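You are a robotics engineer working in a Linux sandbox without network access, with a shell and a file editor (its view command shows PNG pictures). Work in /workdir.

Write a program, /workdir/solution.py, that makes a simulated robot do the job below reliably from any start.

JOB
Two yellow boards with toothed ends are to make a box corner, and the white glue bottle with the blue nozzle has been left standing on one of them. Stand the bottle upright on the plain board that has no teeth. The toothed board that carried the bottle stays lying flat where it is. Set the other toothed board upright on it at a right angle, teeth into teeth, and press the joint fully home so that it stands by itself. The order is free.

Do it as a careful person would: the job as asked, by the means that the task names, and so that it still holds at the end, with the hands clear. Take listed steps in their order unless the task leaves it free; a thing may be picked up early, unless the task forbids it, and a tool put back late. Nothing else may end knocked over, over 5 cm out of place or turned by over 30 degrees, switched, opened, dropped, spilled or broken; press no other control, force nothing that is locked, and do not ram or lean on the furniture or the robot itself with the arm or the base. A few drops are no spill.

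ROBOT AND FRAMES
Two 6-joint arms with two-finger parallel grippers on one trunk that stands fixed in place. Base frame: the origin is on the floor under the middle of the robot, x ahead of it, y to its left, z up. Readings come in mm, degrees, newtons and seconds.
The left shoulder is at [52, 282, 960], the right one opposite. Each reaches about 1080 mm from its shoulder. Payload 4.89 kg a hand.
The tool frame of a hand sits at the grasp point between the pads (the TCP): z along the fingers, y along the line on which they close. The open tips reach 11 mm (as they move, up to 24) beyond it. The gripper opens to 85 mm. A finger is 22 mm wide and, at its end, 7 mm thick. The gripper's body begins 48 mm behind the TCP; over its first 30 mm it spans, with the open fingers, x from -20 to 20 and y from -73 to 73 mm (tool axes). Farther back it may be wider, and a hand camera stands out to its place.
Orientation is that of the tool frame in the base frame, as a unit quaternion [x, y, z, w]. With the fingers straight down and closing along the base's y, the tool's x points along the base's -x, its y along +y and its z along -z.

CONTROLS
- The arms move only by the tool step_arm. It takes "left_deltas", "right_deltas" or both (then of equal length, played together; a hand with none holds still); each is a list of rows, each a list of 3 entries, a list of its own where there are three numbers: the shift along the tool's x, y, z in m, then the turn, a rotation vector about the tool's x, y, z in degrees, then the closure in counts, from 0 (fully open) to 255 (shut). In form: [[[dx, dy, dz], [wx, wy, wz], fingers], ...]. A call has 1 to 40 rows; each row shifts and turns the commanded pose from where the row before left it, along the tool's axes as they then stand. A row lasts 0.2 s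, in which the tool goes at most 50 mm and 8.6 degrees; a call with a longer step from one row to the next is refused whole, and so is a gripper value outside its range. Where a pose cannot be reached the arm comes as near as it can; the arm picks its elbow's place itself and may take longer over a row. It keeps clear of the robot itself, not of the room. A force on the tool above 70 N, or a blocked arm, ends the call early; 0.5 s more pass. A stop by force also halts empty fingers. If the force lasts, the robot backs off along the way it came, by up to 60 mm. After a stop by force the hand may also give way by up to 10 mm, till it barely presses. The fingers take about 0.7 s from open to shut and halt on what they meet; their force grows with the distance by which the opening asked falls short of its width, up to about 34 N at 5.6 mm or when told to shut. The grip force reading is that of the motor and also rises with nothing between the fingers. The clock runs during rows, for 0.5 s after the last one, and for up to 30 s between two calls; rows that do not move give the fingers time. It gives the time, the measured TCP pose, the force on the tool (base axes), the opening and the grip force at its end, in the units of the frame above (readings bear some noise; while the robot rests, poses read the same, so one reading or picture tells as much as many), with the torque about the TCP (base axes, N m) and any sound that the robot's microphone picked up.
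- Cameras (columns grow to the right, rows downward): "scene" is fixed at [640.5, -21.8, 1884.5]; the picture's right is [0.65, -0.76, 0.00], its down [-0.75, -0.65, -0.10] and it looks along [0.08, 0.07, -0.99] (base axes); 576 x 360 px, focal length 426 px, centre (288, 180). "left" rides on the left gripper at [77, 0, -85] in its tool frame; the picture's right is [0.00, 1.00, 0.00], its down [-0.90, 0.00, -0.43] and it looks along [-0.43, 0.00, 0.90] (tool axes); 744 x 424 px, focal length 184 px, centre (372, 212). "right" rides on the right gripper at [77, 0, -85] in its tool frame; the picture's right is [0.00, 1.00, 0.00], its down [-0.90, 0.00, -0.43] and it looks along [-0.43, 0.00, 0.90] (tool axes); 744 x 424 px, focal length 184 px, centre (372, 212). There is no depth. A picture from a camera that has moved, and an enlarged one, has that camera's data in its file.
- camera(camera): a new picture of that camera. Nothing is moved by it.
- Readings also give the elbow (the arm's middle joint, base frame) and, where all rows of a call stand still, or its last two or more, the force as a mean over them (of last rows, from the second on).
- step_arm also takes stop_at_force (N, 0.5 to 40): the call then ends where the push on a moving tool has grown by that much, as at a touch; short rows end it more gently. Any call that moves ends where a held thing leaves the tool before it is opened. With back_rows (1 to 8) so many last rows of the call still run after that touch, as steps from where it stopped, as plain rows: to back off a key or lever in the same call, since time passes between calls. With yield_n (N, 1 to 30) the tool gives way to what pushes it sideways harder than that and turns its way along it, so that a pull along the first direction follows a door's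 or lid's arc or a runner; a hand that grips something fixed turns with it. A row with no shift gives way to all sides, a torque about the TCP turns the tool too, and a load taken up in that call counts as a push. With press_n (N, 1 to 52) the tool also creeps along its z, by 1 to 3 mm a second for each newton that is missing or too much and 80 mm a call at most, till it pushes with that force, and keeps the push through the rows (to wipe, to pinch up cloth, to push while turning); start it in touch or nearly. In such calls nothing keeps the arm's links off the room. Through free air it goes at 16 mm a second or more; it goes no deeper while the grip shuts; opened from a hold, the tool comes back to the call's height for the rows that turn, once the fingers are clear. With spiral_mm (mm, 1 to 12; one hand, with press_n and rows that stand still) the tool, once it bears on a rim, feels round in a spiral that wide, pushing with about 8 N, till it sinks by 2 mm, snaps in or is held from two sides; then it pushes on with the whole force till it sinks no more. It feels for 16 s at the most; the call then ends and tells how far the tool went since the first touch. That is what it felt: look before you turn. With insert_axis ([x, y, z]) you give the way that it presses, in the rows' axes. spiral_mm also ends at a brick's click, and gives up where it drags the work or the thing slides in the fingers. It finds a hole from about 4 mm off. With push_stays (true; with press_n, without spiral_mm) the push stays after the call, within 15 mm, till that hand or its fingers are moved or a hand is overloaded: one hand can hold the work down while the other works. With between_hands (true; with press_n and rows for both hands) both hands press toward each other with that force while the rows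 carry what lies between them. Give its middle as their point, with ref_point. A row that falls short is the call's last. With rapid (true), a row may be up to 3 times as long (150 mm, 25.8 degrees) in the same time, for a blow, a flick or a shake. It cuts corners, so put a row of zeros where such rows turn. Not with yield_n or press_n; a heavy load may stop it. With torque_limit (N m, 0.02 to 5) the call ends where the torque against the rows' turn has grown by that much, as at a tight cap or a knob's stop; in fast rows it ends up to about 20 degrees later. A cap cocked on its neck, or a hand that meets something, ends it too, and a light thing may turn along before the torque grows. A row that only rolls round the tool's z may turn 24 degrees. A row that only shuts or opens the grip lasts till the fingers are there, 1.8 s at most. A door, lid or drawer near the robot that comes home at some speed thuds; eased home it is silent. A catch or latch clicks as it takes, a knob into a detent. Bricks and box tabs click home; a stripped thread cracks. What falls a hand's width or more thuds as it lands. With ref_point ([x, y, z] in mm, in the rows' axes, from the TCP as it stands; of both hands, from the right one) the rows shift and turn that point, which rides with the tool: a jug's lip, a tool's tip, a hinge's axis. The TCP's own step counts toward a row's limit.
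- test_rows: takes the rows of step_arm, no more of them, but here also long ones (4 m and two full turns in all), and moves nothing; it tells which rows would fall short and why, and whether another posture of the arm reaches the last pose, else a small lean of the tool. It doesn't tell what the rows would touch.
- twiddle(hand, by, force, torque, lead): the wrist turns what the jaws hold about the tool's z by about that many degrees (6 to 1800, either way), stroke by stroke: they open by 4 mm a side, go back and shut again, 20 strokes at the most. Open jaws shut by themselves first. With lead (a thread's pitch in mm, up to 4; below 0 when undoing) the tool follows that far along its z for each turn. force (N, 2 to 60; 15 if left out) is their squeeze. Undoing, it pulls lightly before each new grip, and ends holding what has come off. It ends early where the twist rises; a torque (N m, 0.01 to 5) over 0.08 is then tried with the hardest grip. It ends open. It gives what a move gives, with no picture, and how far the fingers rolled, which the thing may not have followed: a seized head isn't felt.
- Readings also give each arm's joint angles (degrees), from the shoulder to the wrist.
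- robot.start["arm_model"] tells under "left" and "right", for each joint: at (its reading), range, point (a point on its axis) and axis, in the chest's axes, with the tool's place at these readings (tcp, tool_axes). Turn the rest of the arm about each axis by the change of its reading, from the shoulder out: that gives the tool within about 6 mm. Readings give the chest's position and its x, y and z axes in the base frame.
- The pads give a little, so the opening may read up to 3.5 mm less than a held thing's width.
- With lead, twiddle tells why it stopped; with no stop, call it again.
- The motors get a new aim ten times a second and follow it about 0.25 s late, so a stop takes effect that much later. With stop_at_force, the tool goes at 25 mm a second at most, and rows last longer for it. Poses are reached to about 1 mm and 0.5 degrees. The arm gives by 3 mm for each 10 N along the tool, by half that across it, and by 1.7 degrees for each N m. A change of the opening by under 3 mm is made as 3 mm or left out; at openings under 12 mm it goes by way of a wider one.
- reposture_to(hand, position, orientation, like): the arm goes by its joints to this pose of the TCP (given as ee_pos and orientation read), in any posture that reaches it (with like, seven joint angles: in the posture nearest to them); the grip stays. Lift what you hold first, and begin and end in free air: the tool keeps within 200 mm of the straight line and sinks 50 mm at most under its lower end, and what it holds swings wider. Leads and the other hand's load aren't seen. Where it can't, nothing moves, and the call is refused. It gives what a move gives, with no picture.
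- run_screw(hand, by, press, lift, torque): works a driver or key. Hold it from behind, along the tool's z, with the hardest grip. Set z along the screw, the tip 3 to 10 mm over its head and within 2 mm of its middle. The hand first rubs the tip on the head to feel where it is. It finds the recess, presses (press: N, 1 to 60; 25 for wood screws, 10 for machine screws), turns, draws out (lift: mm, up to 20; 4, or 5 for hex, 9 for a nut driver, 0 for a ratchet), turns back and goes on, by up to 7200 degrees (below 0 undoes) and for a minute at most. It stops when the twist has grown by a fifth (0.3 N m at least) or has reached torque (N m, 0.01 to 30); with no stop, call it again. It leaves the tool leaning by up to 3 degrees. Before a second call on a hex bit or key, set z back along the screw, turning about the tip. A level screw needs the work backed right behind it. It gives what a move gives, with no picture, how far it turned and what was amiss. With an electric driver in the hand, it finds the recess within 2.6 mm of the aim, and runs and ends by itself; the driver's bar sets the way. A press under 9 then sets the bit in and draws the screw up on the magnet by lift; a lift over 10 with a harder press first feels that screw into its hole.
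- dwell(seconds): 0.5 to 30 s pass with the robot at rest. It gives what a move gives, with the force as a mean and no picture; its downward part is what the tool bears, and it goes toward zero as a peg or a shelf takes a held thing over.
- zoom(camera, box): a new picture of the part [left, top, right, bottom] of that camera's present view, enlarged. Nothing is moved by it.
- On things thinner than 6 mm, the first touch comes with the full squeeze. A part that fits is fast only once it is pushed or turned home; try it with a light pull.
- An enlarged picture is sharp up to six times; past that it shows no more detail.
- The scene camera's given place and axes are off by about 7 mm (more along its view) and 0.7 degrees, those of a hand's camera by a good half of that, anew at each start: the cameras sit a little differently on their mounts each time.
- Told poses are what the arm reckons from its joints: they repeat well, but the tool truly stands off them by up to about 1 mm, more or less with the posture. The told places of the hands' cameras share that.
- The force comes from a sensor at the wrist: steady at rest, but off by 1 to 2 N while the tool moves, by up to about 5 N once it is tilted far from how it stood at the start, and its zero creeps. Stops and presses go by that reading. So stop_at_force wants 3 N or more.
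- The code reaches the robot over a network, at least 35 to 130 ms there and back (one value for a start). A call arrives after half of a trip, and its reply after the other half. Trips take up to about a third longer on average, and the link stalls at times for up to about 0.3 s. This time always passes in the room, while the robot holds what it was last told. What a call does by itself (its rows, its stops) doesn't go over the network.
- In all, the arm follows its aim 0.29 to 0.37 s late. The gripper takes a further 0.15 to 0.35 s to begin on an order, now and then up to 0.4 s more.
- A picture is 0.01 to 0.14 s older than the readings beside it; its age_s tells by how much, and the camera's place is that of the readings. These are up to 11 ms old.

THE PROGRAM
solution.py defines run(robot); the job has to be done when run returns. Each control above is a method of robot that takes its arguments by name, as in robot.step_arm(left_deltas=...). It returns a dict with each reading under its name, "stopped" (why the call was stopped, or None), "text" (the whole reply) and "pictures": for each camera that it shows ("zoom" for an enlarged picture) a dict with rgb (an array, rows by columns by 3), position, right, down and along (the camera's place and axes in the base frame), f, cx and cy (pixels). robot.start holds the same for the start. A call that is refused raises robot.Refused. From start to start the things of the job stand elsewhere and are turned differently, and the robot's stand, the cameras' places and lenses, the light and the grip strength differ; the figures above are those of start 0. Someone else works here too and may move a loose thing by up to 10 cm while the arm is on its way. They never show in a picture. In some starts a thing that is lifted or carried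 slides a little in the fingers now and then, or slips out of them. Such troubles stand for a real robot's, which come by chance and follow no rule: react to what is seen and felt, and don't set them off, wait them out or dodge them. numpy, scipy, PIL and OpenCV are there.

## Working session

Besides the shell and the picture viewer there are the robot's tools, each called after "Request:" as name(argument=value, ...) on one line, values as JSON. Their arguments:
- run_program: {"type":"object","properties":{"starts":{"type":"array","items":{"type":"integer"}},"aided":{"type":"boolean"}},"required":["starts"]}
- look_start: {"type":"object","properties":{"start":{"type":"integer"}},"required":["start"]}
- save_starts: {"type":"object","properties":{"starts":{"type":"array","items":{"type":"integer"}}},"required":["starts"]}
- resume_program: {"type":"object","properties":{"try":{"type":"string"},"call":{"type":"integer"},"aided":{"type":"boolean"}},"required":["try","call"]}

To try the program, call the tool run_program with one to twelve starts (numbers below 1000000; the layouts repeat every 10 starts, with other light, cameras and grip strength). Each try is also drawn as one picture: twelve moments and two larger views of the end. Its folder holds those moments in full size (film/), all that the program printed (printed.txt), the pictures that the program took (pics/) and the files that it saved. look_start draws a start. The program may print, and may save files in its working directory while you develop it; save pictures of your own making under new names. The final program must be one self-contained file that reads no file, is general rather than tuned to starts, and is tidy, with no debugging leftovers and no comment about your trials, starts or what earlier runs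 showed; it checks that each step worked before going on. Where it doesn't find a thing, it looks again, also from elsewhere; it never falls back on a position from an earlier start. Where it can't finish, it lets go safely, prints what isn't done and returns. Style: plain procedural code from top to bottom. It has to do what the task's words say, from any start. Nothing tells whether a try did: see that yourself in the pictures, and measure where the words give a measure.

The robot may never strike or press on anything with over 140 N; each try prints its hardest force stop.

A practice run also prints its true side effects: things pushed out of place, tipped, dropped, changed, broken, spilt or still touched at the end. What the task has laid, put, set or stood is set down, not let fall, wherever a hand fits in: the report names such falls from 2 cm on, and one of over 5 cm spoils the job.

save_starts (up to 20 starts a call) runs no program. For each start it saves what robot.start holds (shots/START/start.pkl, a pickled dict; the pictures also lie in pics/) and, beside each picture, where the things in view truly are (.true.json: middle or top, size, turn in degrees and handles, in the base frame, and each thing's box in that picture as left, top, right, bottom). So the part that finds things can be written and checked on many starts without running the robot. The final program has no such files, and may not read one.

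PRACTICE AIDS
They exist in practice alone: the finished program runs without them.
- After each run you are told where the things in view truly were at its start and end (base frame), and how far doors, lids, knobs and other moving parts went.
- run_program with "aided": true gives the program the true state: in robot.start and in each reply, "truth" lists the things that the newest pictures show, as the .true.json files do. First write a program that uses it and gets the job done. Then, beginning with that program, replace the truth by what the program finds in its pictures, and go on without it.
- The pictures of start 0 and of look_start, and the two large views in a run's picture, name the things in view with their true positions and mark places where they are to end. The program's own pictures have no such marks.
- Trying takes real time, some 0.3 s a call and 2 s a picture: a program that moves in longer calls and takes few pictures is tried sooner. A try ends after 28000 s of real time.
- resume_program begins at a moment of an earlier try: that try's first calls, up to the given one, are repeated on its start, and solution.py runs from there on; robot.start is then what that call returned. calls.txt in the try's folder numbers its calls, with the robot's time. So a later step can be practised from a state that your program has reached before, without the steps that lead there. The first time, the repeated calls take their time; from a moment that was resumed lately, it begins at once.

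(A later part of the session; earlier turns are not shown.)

Request:
run_program(starts=[0,1,2,3,4,5,6,7,8,9,10,11])

```text
start 0: the program ran to its end; ended at 138 s after 93 calls; force stops 0; side effects: none; picture: runs/049_start0/film.png
truly, at the start (base frame, mm): glue bottle middle [710.0, 30.0, 976.0], turned -90.0 degrees; uncut blank middle [760.0, 303.0, 879.0], turned 12.0 degrees; yellow pine side board middle [697.0, -10.0, 879.0], turned -90.0 degrees
truly, at the end (base frame, mm): glue bottle middle [764.0, 296.0, 976.0], turned -74.0 degrees; uncut blank middle [761.0, 297.0, 879.0], turned 11.0 degrees; yellow pine side board middle [697.0, -10.0, 879.0], turned -90.0 degrees; yellow pine end board middle [865.0, -233.0, 879.0], turned 90.0 degrees

start 1: the program ran to its end; ended at 77 s after 87 calls; force stops 0; side effects: glue tipped; picture: runs/049_start1/film.png
truly, at the start (base frame, mm): glue bottle middle [710.0, -20.0, 976.0], turned -90.0 degrees; uncut blank middle [798.0, 259.0, 879.0], turned 178.0 degrees; yellow pine side board middle [697.0, -60.0, 879.0], turned -90.0 degrees
truly, at the end (base frame, mm): glue bottle middle [770.0, 129.0, 905.0], turned 104.0 degrees; uncut blank middle [798.0, 259.0, 879.0], turned 178.0 degrees; yellow pine side board middle [697.0, -60.0, 879.0], turned -90.0 degrees; yellow pine end board middle [865.0, -283.0, 879.0], turned 90.0 degrees
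Not done: the bottle is not seen standing on the plain board.
Not done: the toothed boards are not joined.

start 2: the program ran to its end; ended at 165 s after 113 calls; force stops 0; side effects: none; picture: runs/049_start2/film.png
truly, at the start (base frame, mm): glue bottle middle [760.0, 30.0, 976.0], turned -90.0 degrees; uncut blank middle [809.0, 482.0, 879.0], turned -72.0 degrees; yellow pine side board middle [747.0, -10.0, 879.0], turned -90.0 degrees; yellow pine end board middle [915.0, -233.0, 879.0], turned 90.0 degrees
truly, at the end (base frame, mm): glue bottle middle [811.0, 480.0, 976.0], turned -58.0 degrees; uncut blank middle [812.0, 476.0, 879.0], turned -73.0 degrees; yellow pine side board middle [747.0, -10.0, 879.0], turned -90.0 degrees; yellow pine end board middle [915.0, -233.0, 879.0], turned 90.0 degrees

start 3: the program ran to its end; ended at 130 s after 97 calls; force stops 0; side effects: none; picture: runs/049_start3/film.png
truly, at the start (base frame, mm): glue bottle middle [710.0, 30.0, 976.0], turned -90.0 degrees; uncut blank middle [762.0, 277.0, 879.0], turned -152.0 degrees; yellow pine side board middle [697.0, -10.0, 879.0], turned -90.0 degrees
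truly, at the end (base frame, mm): glue bottle middle [763.0, 275.0, 976.0], turned -160.0 degrees; uncut blank middle [762.0, 278.0, 879.0], turned -152.0 degrees; yellow pine side board middle [697.0, -10.0, 879.0], turned -90.0 degrees; yellow pine end board middle [865.0, -233.0, 879.0], turned 90.0 degrees

start 4: the program ran to its end; ended at 151 s after 104 calls; force stops 0; side effects: none; picture: runs/049_start4/film.png
truly, at the start (base frame, mm): glue bottle middle [660.0, -20.0, 976.0], turned -90.0 degrees; uncut blank middle [744.0, 406.0, 879.0], turned -60.0 degrees; yellow pine side board middle [647.0, -60.0, 879.0], turned -90.0 degrees; yellow pine end board middle [815.0, -283.0, 879.0], turned 90.0 degrees
truly, at the end (base frame, mm): glue bottle middle [742.0, 411.0, 976.0], turned -156.0 degrees; uncut blank middle [744.0, 406.0, 879.0], turned -60.0 degrees; yellow pine side board middle [647.0, -60.0, 879.0], turned -90.0 degrees; yellow pine end board middle [815.0, -283.0, 879.0], turned 90.0 degrees

start 5: the program ran to its end; ended at 140 s after 94 calls; force stops 0; side effects: none; picture: runs/049_start5/film.png
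truly, at the start (base frame, mm): glue bottle middle [710.0, -20.0, 976.0], turned -90.0 degrees; uncut blank middle [745.0, 256.0, 879.0], turned 89.0 degrees; yellow pine side board middle [697.0, -60.0, 879.0], turned -90.0 degrees; yellow pine end board middle [865.0, -283.0, 879.0], turned 90.0 degrees
truly, at the end (base frame, mm): glue bottle middle [742.0, 268.0, 976.0], turned -74.0 degrees; uncut blank middle [745.0, 256.0, 879.0], turned 89.0 degrees; yellow pine side board middle [697.0, -60.0, 879.0], turned -90.0 degrees; yellow pine end board middle [865.0, -283.0, 879.0], turned 90.0 degrees

start 6: the program ran to its end; ended at 148 s after 103 calls; force stops 0; side effects: none; picture: runs/049_start6/film.png
truly, at the start (base frame, mm): glue bottle middle [760.0, 80.0, 976.0], turned -90.0 degrees; uncut blank middle [863.0, 329.0, 879.0], turned 109.0 degrees; yellow pine side board middle [747.0, 40.0, 879.0], turned -90.0 degrees
truly, at the end (base frame, mm): glue bottle middle [862.0, 332.0, 976.0], turned 21.0 degrees; uncut blank middle [863.0, 329.0, 879.0], turned 109.0 degrees; yellow pine side board middle [747.0, 40.0, 879.0], turned -90.0 degrees; yellow pine end board middle [915.0, -183.0, 879.0], turned 90.0 degrees

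start 7: the program ran to its end; ended at 198 s after 139 calls; force stops 0; side effects: none; picture: runs/049_start7/film.png
truly, at the start (base frame, mm): glue bottle middle [710.0, 30.0, 976.0], turned -90.0 degrees; uncut blank middle [854.0, 377.0, 879.0], turned 51.0 degrees; yellow pine side board middle [697.0, -10.0, 879.0], turned -90.0 degrees; yellow pine end board middle [865.0, -233.0, 879.0], turned 90.0 degrees
truly, at the end (base frame, mm): glue bottle middle [869.0, 426.0, 976.0], turned 29.0 degrees; uncut blank middle [870.0, 421.0, 879.0], turned 64.0 degrees; yellow pine side board middle [697.0, -10.0, 879.0], turned -90.0 degrees; yellow pine end board middle [865.0, -233.0, 879.0], turned 90.0 degrees

start 8: the program ran to its end; ended at 135 s after 101 calls; force stops 0; side effects: none; picture: runs/049_start8/film.png
truly, at the start (base frame, mm): glue bottle middle [760.0, 80.0, 976.0], turned -90.0 degrees; uncut blank middle [822.0, 318.0, 879.0], turned 52.0 degrees; yellow pine side board middle [747.0, 40.0, 879.0], turned -90.0 degrees
truly, at the end (base frame, mm): glue bottle middle [823.0, 319.0, 976.0], turned -159.0 degrees; uncut blank middle [823.0, 319.0, 879.0], turned 53.0 degrees; yellow pine side board middle [747.0, 39.0, 879.0], turned -90.0 degrees; yellow pine end board middle [915.0, -183.0, 879.0], turned 90.0 degrees

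start 9: the program ran to its end; ended at 71 s after 80 calls; force stops 0; side effects: glue tipped; picture: runs/049_start9/film.png
truly, at the start (base frame, mm): glue bottle middle [710.0, 30.0, 976.0], turned -90.0 degrees; uncut blank middle [761.0, 308.0, 879.0], turned -148.0 degrees; yellow pine side board middle [697.0, -10.0, 879.0], turned -90.0 degrees
truly, at the end (base frame, mm): glue bottle middle [782.0, 132.0, 901.0], turned 83.0 degrees; uncut blank middle [761.0, 308.0, 879.0], turned -148.0 degrees; yellow pine side board middle [697.0, -10.0, 879.0], turned -90.0 degrees; yellow pine end board middle [865.0, -233.0, 879.0], turned 90.0 degrees
Not done: the bottle is not seen standing on the plain board.
Not done: the toothed boards are not joined.

start 10: the program ran to its end; ended at 175 s after 124 calls; force stops 0; side effects: none; picture: runs/049_start10/film.png
truly, at the start (base frame, mm): glue bottle middle [710.0, 30.0, 976.0], turned -90.0 degrees; uncut blank middle [760.0, 303.0, 879.0], turned 12.0 degrees; yellow pine side board middle [697.0, -10.0, 879.0], turned -90.0 degrees; yellow pine end board middle [865.0, -233.0, 879.0], turned 90.0 degrees
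truly, at the end (base frame, mm): glue bottle middle [757.0, 313.0, 976.0], turned -71.0 degrees; uncut blank middle [760.0, 307.0, 879.0], turned 10.0 degrees; yellow pine side board middle [697.0, -12.0, 879.0], turned -90.0 degrees; yellow pine end board middle [865.0, -233.0, 879.0], turned 90.0 degrees

start 11: the program ran to its end; ended at 77 s after 81 calls; force stops 0; side effects: glue tipped; picture: runs/049_start11/film.png
truly, at the start (base frame, mm): glue bottle middle [710.0, -20.0, 976.0], turned -90.0 degrees; uncut blank middle [798.0, 259.0, 879.0], turned 179.0 degrees; yellow pine side board middle [697.0, -60.0, 879.0], turned -90.0 degrees; yellow pine end board middle [865.0, -283.0, 879.0], turned 90.0 degrees
truly, at the end (base frame, mm): glue bottle middle [782.0, 115.0, 904.0], turned 150.0 degrees; uncut blank middle [798.0, 259.0, 879.0], turned 179.0 degrees; yellow pine side board middle [697.0, -60.0, 879.0], turned -90.0 degrees; yellow pine end board middle [865.0, -283.0, 879.0], turned 90.0 degrees
Not done: the bottle is not seen standing on the plain board.
Not done: the toothed boards are not joined.
```

```bash
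cd /workdir && ls && ls runs | tail -30 && wc -l src/* && cp -r src src_v11 2>/dev/null; for s in 1 9 11 7; do echo "=== $s"; sed -n '/FAULT/,$p' runs/049_start$s/log.txt | cut -c1-220 | head -40; cat runs/049_start$s/printed.txt | tail -5; done
```

```text
dev
m.png
m0.png
m1.png
pics
runs
shots
solution.py
src
src_v1
src_v10
src_v2
src_v3
src_v4
src_v5
src_v6
src_v7
src_v8
src_v9
start0
047_start1281
047_start223
047_start232
047_start244
047_start258
047_start270
047_start50291
047_start50294
048_start0
048_start1
048_start2
048_start3
048_start4
048_start5
048_start6
048_start7
048_start8
048_start9
049_start0
049_start1
049_start10
049_start11
049_start2
049_start3
049_start4
049_start5
049_start6
049_start7
049_start8
049_start9
  101 src/a_head.py
  163 src/b_edges.py
   71 src/c_search.py
   82 src/d_learn.py
  107 src/e_bottle.py
  110 src/f_arms.py
  166 src/g_find.py
  174 src/h_carry.py
  366 src/i_join.py
   31 src/j_run.py
 1371 total
=== 1
  44.3 FAULT laid down [769.3, 172.69, 0.0] 270.99 False
  45.2 move left [769.3, 172.3, 1020.8] off [0.0, 0.0, 0.0] [0.09, -0.0, 0.13] F [0.8, -0.2, 0.1] w 84.8 
  47.8 move left [732.0, 171.8, 1218.6] off [0.39, -0.11, -0.08] [0.0, 0.11, 0.0] F [0.6, 0.0, -0.6] w 84.8 
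  49.7 move left [599.9, 220.6, 1229.8] off [-0.1, 0.6, -0.2] [0.04, -0.15, -0.23] F [1.1, -0.1, 0.0] w 84.8 
  49.7 plain left [796.36, 257.56, 879.16] -> [797.94, 257.35, 879.0] 178.32 0.83
  49.7 survey [797.94, 257.35, 879.16] None
  49.7 fallen [812.69, 201.12, 844.38] [-0.22, -0.96, 0.2] [1.16]
  52.5 move left [679.4, 369.9, 1199.6] off [-0.6, -0.1, -0.4] [-0.35, 0.07, 0.08] F [0.0, -0.3, 0.2] w 84.8 
  52.5 plain left [797.94, 257.35, 879.16] -> [797.93, 256.54, 878.36] 178.38 0.83
  52.5 survey [797.93, 256.54, 879.16] None
  52.5 fallen []
  55.4 move left [560.9, 129.4, 1239.2] off [0.9, -0.6, -0.8] [0.05, 0.23, 0.21] F [0.3, -0.3, -0.3] w 84.8 
  55.4 plain left [797.93, 256.54, 879.16] -> [799.23, 257.77, 877.9] 178.24 0.91
  55.4 survey [799.23, 257.77, 879.16] None
  55.4 fallen [822.81, 206.4, 867.5] [-0.24, -0.97, -0.01] [0.92]
  57.8 move left [599.7, 219.7, 1230.3] off [-0.3, -0.3, 0.3] [0.25, -0.26, -0.07] F [0.6, -0.3, 0.2] w 84.8 
  57.8 plain left [799.23, 257.77, 879.16] -> [797.88, 257.08, 878.77] 178.31 0.86
  57.8 survey [797.88, 257.08, 879.16] None
  57.8 fallen [841.32, 196.22, 857.73] [-0.37, -0.93, 0.02] [1.43]
  60.5 move left [680.0, 370.2, 1199.5] off [0.0, 0.2, -0.5] [-0.02, 0.07, 0.23] F [0.3, -0.4, 0.0] w 84.8 
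  60.5 plain left [797.88, 257.08, 879.16] -> [797.94, 256.43, 878.62] 178.39 0.83
  60.5 survey [797.94, 256.43, 879.16] None
  60.5 fallen []
  63.5 move left [559.4, 130.3, 1240.8] off [-0.6, 0.3, 0.8] [0.21, -0.04, -0.1] F [0.1, -0.5, -0.3] w 84.8 
  63.5 plain left [797.94, 256.43, 879.16] -> [799.32, 257.81, 878.16] 178.23 0.91
  63.5 survey [799.32, 257.81, 879.16] None
  63.5 fallen [808.69, 208.31, 865.74] [-0.18, -0.98, 0.05] [0.92]
  65.8 move left [599.8, 220.2, 1229.2] off [-0.2, 0.2, -0.8] [-0.32, -0.26, -0.18] F [0.4, -0.8, 0.0] w 84.8 
  65.8 plain left [799.32, 257.81, 879.16] -> [798.01, 257.02, 878.98] 178.35 0.86
  65.8 survey [798.01, 257.02, 879.16] None
  65.8 fallen [845.96, 193.84, 856.67] [-0.41, -0.91, 0.04] [1.5]
  68.5 move left [680.0, 370.1, 1199.5] off [0.0, 0.1, -0.5] [0.11, 0.18, 0.01] F [0.1, -0.7, -0.1] w 84.8 
  68.5 plain left [798.01, 257.02, 879.16] -> [797.85, 256.5, 878.47] 178.4 0.85
  68.5 survey [797.85, 256.5, 879.16] None
  68.5 fallen []
  71.5 move left [560.4, 129.7, 1240.8] off [0.4, -0.3, 0.8] [-0.07, -0.01, 0.06] F [0.4, 0.0, -0.3] w 84.8 
  71.5 plain left [797.85, 256.5, 879.16] -> [799.11, 257.78, 877.88] 178.23 0.91
  71.5 survey [799.11, 257.78, 879.16] None
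  71.5 fallen [814.07, 207.14, 866.37] [-0.21, -0.98, 0.03] [0.97]
  73.8 move left [599.6, 219.7, 1230.3] off [-0.4, -0.3, 0.3] [0.11, -0.01, 0.02] F [0.3, -0.5, 0.3] w 84.8 
Not done: the bottle is not seen standing on the plain board.
Not done: the toothed boards are not joined.
=== 9
  43.2 FAULT laid down [741.22, 198.75, 0.0] 304.77 False
  44.1 move left [741.3, 198.7, 1019.8] off [0.1, -0.1, -0.1] [0.09, 0.0, 0.13] F [0.8, -0.8, -0.4] w 85.1 
  46.5 move left [703.7, 199.0, 1218.0] off [-0.12, 0.67, -0.41] [0.0, 0.0, 0.0] F [0.6, -0.7, -0.8] w 85.1 
  48.2 move left [600.7, 221.1, 1229.9] off [0.7, 1.1, -0.1] [-0.07, -0.01, -0.25] F [-0.2, -1.1, 0.1] w 85.1 
  48.2 plain left [762.52, 308.75, 878.89] -> [760.67, 307.42, 878.08] -148.27 0.89
  48.2 survey [760.67, 307.42, 878.89] None
  48.2 fallen []
  50.4 move left [679.7, 370.0, 1199.6] off [-0.3, 0.0, -0.4] [-0.33, 0.07, -0.15] F [0.0, -0.4, -1.6] w 85.1 
  50.4 plain left [760.67, 307.42, 878.89] -> [760.42, 306.96, 879.07] -148.21 0.79
  50.4 survey [760.42, 306.96, 878.89] None
  50.4 fallen []
  53.3 move left [560.6, 129.8, 1239.2] off [0.6, -0.2, -0.8] [0.13, 0.22, 0.34] F [0.6, -0.6, 0.2] w 85.1 
  53.3 plain left [760.42, 306.96, 878.89] -> [760.7, 307.6, 877.64] -148.29 0.87
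  53.3 survey [760.7, 307.6, 878.89] None
  53.3 fallen []
  55.0 move left [600.0, 219.3, 1230.5] off [0.0, -0.7, 0.5] [-0.09, -0.26, -0.13] F [0.7, -0.2, -0.6] w 85.1 
  55.0 plain left [760.7, 307.6, 878.89] -> [760.57, 307.27, 878.35] -148.24 0.92
  55.0 survey [760.57, 307.27, 878.89] None
  55.0 fallen []
  57.2 move left [679.8, 370.4, 1200.2] off [-0.2, 0.4, 0.2] [-0.13, -0.06, 0.1] F [0.6, -0.6, 0.1] w 85.1 
  57.2 plain left [760.57, 307.27, 878.89] -> [760.17, 307.13, 879.25] -148.2 0.85
  57.2 survey [760.17, 307.13, 878.89] None
  57.2 fallen []
  60.1 move left [559.7, 130.2, 1238.5] off [-0.3, 0.2, -1.5] [0.35, -0.06, -0.19] F [0.2, -0.9, -0.2] w 85.1 
  60.1 plain left [760.17, 307.13, 878.89] -> [760.54, 307.26, 877.58] -148.29 0.88
  60.1 survey [760.54, 307.26, 878.89] None
  60.1 fallen []
  61.9 move left [599.5, 220.2, 1230.2] off [-0.5, 0.2, 0.2] [-0.32, 0.1, -0.18] F [0.6, 0.1, 0.0] w 85.1 
  61.9 plain left [760.54, 307.26, 878.89] -> [760.59, 307.31, 878.07] -148.26 0.91
  61.9 survey [760.59, 307.31, 878.89] None
  61.9 fallen []
  64.1 move left [679.9, 370.4, 1200.5] off [-0.1, 0.4, 0.5] [0.2, -0.05, 0.25] F [0.6, -0.3, -0.5] w 85.1 
  64.1 plain left [760.59, 307.31, 878.89] -> [760.28, 306.99, 879.36] -148.21 0.81
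  64.1 survey [760.28, 306.99, 878.89] None
  64.1 fallen []
  66.9 move left [560.6, 129.5, 1239.5] off [0.6, -0.5, -0.5] [0.04, -0.02, 0.09] F [0.7, -0.9, -0.5] w 85.1 
  66.9 plain left [760.28, 306.99, 878.89] -> [760.73, 307.46, 877.92] -148.28 0.88
  66.9 survey [760.73, 307.46, 878.89] None
  66.9 fallen []
  68.7 move left [600.0, 219.9, 1230.2] off [0.0, -0.1, 0.2] [-0.32, -0.01, -0.18] F [-0.4, -0.6, 0.2] w 85.1 
Not done: the bottle is not seen standing on the plain board.
Not done: the toothed boards are not joined.
=== 11
  45.1 FAULT laid down [765.47, 153.08, 0.0] 278.84 False
  46.1 move left [765.6, 153.0, 1020.3] off [0.1, 0.0, 0.0] [-0.02, -0.0, 0.11] F [-0.3, 0.1, 0.1] w 85.3 
  48.7 move left [727.2, 153.5, 1218.8] off [-0.92, 0.72, -0.15] [0.0, 0.0, 0.0] F [-0.4, -0.5, -0.3] w 85.3 
  50.7 move left [600.2, 220.1, 1229.1] off [0.2, 0.1, -0.9] [-0.43, -0.15, -0.2] F [-0.2, -0.7, 0.3] w 85.3 
  50.7 plain left [798.4, 258.88, 879.42] -> [799.45, 257.17, 879.61] 178.41 0.85
  50.7 survey [799.45, 257.17, 879.42] None
  50.7 fallen []
  53.1 move left [679.8, 370.4, 1200.1] off [-0.2, 0.4, 0.1] [0.33, -0.06, 0.15] F [-0.3, -1.1, 0.3] w 85.3 
  53.1 plain left [799.45, 257.17, 879.42] -> [799.46, 256.72, 878.83] 178.49 0.8
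  53.1 survey [799.46, 256.72, 879.42] None
  53.1 fallen []
  56.2 move left [559.9, 129.7, 1241.5] off [-0.1, -0.3, 1.5] [-0.14, -0.14, -0.2] F [0.0, -0.2, 0.1] w 85.3 
  56.2 plain left [799.46, 256.72, 879.42] -> [800.19, 257.58, 878.92] 178.32 0.87
  56.2 survey [800.19, 257.58, 879.42] None
  56.2 fallen []
  58.3 move left [599.9, 220.3, 1230.0] off [-0.1, 0.3, 0.0] [-0.18, 0.1, 0.32] F [-0.3, -1.0, 0.3] w 85.3 
  58.3 plain left [800.19, 257.58, 879.42] -> [799.34, 257.27, 879.68] 178.45 0.86
  58.3 survey [799.34, 257.27, 879.42] None
  58.3 fallen []
  60.8 move left [680.2, 370.1, 1199.6] off [0.2, 0.1, -0.4] [0.1, -0.06, 0.13] F [-0.5, -0.3, 0.2] w 85.3 
  60.8 plain left [799.34, 257.27, 879.42] -> [799.43, 256.85, 878.95] 178.51 0.82
  60.8 survey [799.43, 256.85, 879.42] None
  60.8 fallen []
  63.8 move left [558.9, 130.7, 1240.2] off [-1.1, 0.7, 0.2] [0.04, 0.2, -0.28] F [-0.2, -0.4, -0.1] w 85.3 
  63.8 plain left [799.43, 256.85, 879.42] -> [800.26, 257.88, 878.68] 178.34 0.87
  63.8 survey [800.26, 257.88, 879.42] None
  63.8 fallen []
  65.9 move left [599.7, 220.2, 1230.0] off [-0.3, 0.2, 0.0] [0.0, 0.1, 0.0] F [-0.9, -0.9, -0.1] w 85.3 
  65.9 plain left [800.26, 257.88, 879.42] -> [799.27, 257.19, 879.63] 178.43 0.86
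  65.9 survey [799.27, 257.19, 879.42] None
  65.9 fallen []
  68.4 move left [680.0, 370.0, 1199.8] off [0.0, 0.0, -0.2] [-0.14, -0.17, 0.22] F [-0.7, -0.6, 0.1] w 85.3 
  68.4 plain left [799.27, 257.19, 879.42] -> [799.54, 256.83, 879.15] 178.52 0.79
  68.4 survey [799.54, 256.83, 879.42] None
  68.4 fallen []
  71.5 move left [559.3, 130.0, 1239.8] off [-0.7, 0.0, -0.2] [0.07, -0.03, -0.02] F [-0.4, -0.5, 0.2] w 85.3 
  71.5 plain left [799.54, 256.83, 879.42] -> [800.25, 257.54, 878.84] 178.32 0.88
  71.5 survey [800.25, 257.54, 879.42] None
  71.5 fallen []
  73.6 move left [600.5, 219.3, 1230.3] off [0.5, -0.7, 0.3] [0.13, -0.01, -0.09] F [-0.6, -0.6, 0.1] w 85.3 
Not done: the bottle is not seen standing on the plain board.
Not done: the toothed boards are not joined.
=== 7
  49.9 FAULT laid down [804.56, 268.83, 0.0] 159.56 True
  50.9 move left [821.0, 310.3, 1048.2] off [0.1, 0.1, -0.1] [0.02, 0.0, -0.11] F [0.8, 0.5, -0.5] w 85.3 
  53.3 move left [783.8, 310.1, 1219.0] off [0.28, -0.24, 0.16] [0.0, 0.0, 0.0] F [0.4, 0.7, 0.0] w 85.3 
  55.5 move left [600.0, 220.7, 1230.2] off [0.0, 0.7, 0.2] [-0.11, -0.15, -0.02] F [1.1, 0.7, -0.1] w 85.3 
  55.5 plain left [849.83, 378.31, 879.32] -> [853.81, 377.66, 879.23] -128.39 0.71
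  55.5 plain scene [849.83, 378.31, 879.32] -> [854.28, 377.18, 879.93] -128.48 1.0
  55.5 survey [854.28, 377.18, 879.32] None
  55.5 fallen [841.06, 217.23, 924.43] [-0.79, 0.6, -0.13] [0.11]
  60.9 move left [759.4, 278.4, 988.3] off [-0.88, 0.23, -0.54] [0.26, 0.13, 0.26] F [0.4, 0.3, 0.0] w 85.3 
  60.9 fallen [849.0, 224.61, 915.96] [-0.83, 0.55, -0.09] [0.15]
  63.2 move left [789.0, 263.8, 988.4] off [-0.09, -0.16, -0.44] [-0.08, 0.17, -0.14] F [0.3, 0.3, 0.2] w 85.3 
  68.4 move left [788.8, 263.7, 903.6] off [-0.2, -0.1, 27.2] [0.0, 0.0, 0.0] F [0.8, -0.6, 0.8] w 85.3 stopped in row 23 (left hand): the force on the tool changed by as much as was asked; the commanded pose now l
  69.6 move left [788.2, 263.7, 910.5] off [-0.6, 0.0, -0.1] [-0.11, 0.03, -0.02] F [0.3, 0.4, -0.3] w 85.3 
  72.1 move left [788.4, 263.5, 914.0] off [0.2, -0.2, 3.5] [0.25, -0.35, -0.66] F [-0.6, 0.1, 5.1] w 43.3 
  77.5 move left [788.5, 263.3, 937.8] off [0.1, -0.2, -3.04] [-0.22, 0.49, 0.63] F [0.1, -0.7, 0.7] w 40.5 
  82.4 move left [788.1, 264.6, 980.5] off [-0.3, 1.1, -0.34] [-0.02, -0.15, -0.18] F [-1.7, -1.1, -2.2] w 39.2 
  82.4 held [7.92, -7.5, -68.9, -16.67] 0.52
  84.5 move left [788.3, 265.1, 969.9] off [0.2, 0.5, -0.04] [-0.07, 0.21, 0.07] F [-1.7, -1.4, -1.3] w 39.2 
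  84.5 held [9.91, -7.87, -68.7, -1.39] 0.66
  86.5 move left [802.0, 288.9, 969.7] off [-0.24, -0.79, -0.06] [0.13, -0.34, 0.01] F [-1.7, -0.8, -1.9] w 39.2 
  86.5 held [9.67, -7.61, -68.79, -1.36] 0.65
  88.6 move left [816.1, 313.9, 970.0] off [0.14, 0.3, 0.16] [-0.2, 0.18, 0.16] F [-1.5, -1.4, -1.7] w 39.2 
  88.6 held [8.67, -7.44, -68.77, -1.89] 0.66
  90.5 move left [829.5, 337.4, 970.2] off [-0.69, -0.58, 0.34] [0.36, 0.0, -0.1] F [-1.7, -1.3, -1.7] w 39.2 
  90.5 held [8.49, -7.73, -68.86, -2.08] 0.67
  92.8 move left [830.6, 337.5, 957.7] off [1.1, 0.1, 48.86] [-0.2, -0.15, 0.02] F [-1.4, -1.4, 1.1] w 39.2 stopped in row 7 (left hand): the force on the tool changed by as much as was asked; the commanded pose now li
  94.4 move left [830.5, 337.5, 957.7] off [-0.1, 0.0, 0.0] [0.0, 0.0, 0.0] F [-1.5, -1.3, 0.7] w 85.3 
  97.9 move left [790.5, 439.4, 1219.3] off [0.13, -0.07, 0.46] [0.11, 0.02, -0.02] F [-2.0, -1.0, 0.9] w 85.3 
 103.1 move left [600.0, 219.3, 1230.9] off [0.0, -0.7, 0.9] [-0.25, -0.26, 0.07] F [0.8, 0.6, 0.1] w 85.3 
 103.1 plain left [854.28, 377.18, 879.32] -> [860.79, 397.76, 880.08] -125.19 0.15
 103.1 plain scene [854.28, 377.18, 879.32] -> [872.55, 397.86, 878.99] -130.36 0.22
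 103.1 plain left [868.0, 422.0, 879.32] -> [870.31, 421.89, 879.11] -116.41 0.94
 103.1 survey [870.31, 421.89, 879.32] None
 103.1 fallen [819.96, 258.38, 889.0] [-0.55, -0.84, -0.0] [0.13]
 110.5 move left [763.3, 173.2, 988.3] off [-0.9, 0.24, -0.54] [0.19, 0.19, 0.06] F [1.1, 0.8, 0.5] w 85.3 
 110.5 fallen [816.01, 260.27, 905.32] [-0.53, -0.84, -0.08] [0.1]
 112.7 move left [777.6, 199.7, 988.4] off [0.06, -0.0, -0.44] [-0.17, -0.05, -0.1] F [1.0, 0.7, 0.2] w 85.3 
 119.0 move left [777.4, 199.3, 884.5] off [-0.2, -0.4, 8.1] [0.0, 0.0, 0.0] F [0.9, -0.1, 1.3] w 85.3 stopped in row 28 (left hand): the force on the tool changed by as much as was asked; the commanded pose now l
 120.2 move left [776.9, 198.9, 891.2] off [-0.5, -0.4, -0.3] [0.0, 0.0, 0.0] F [1.0, 0.7, 0.3] w 85.3 
 122.2 move left [777.0, 199.0, 891.5] off [0.1, 0.1, 0.3] [0.0, 0.0, 0.0] F [0.6, 0.4, 0.4] w 64.8 
```

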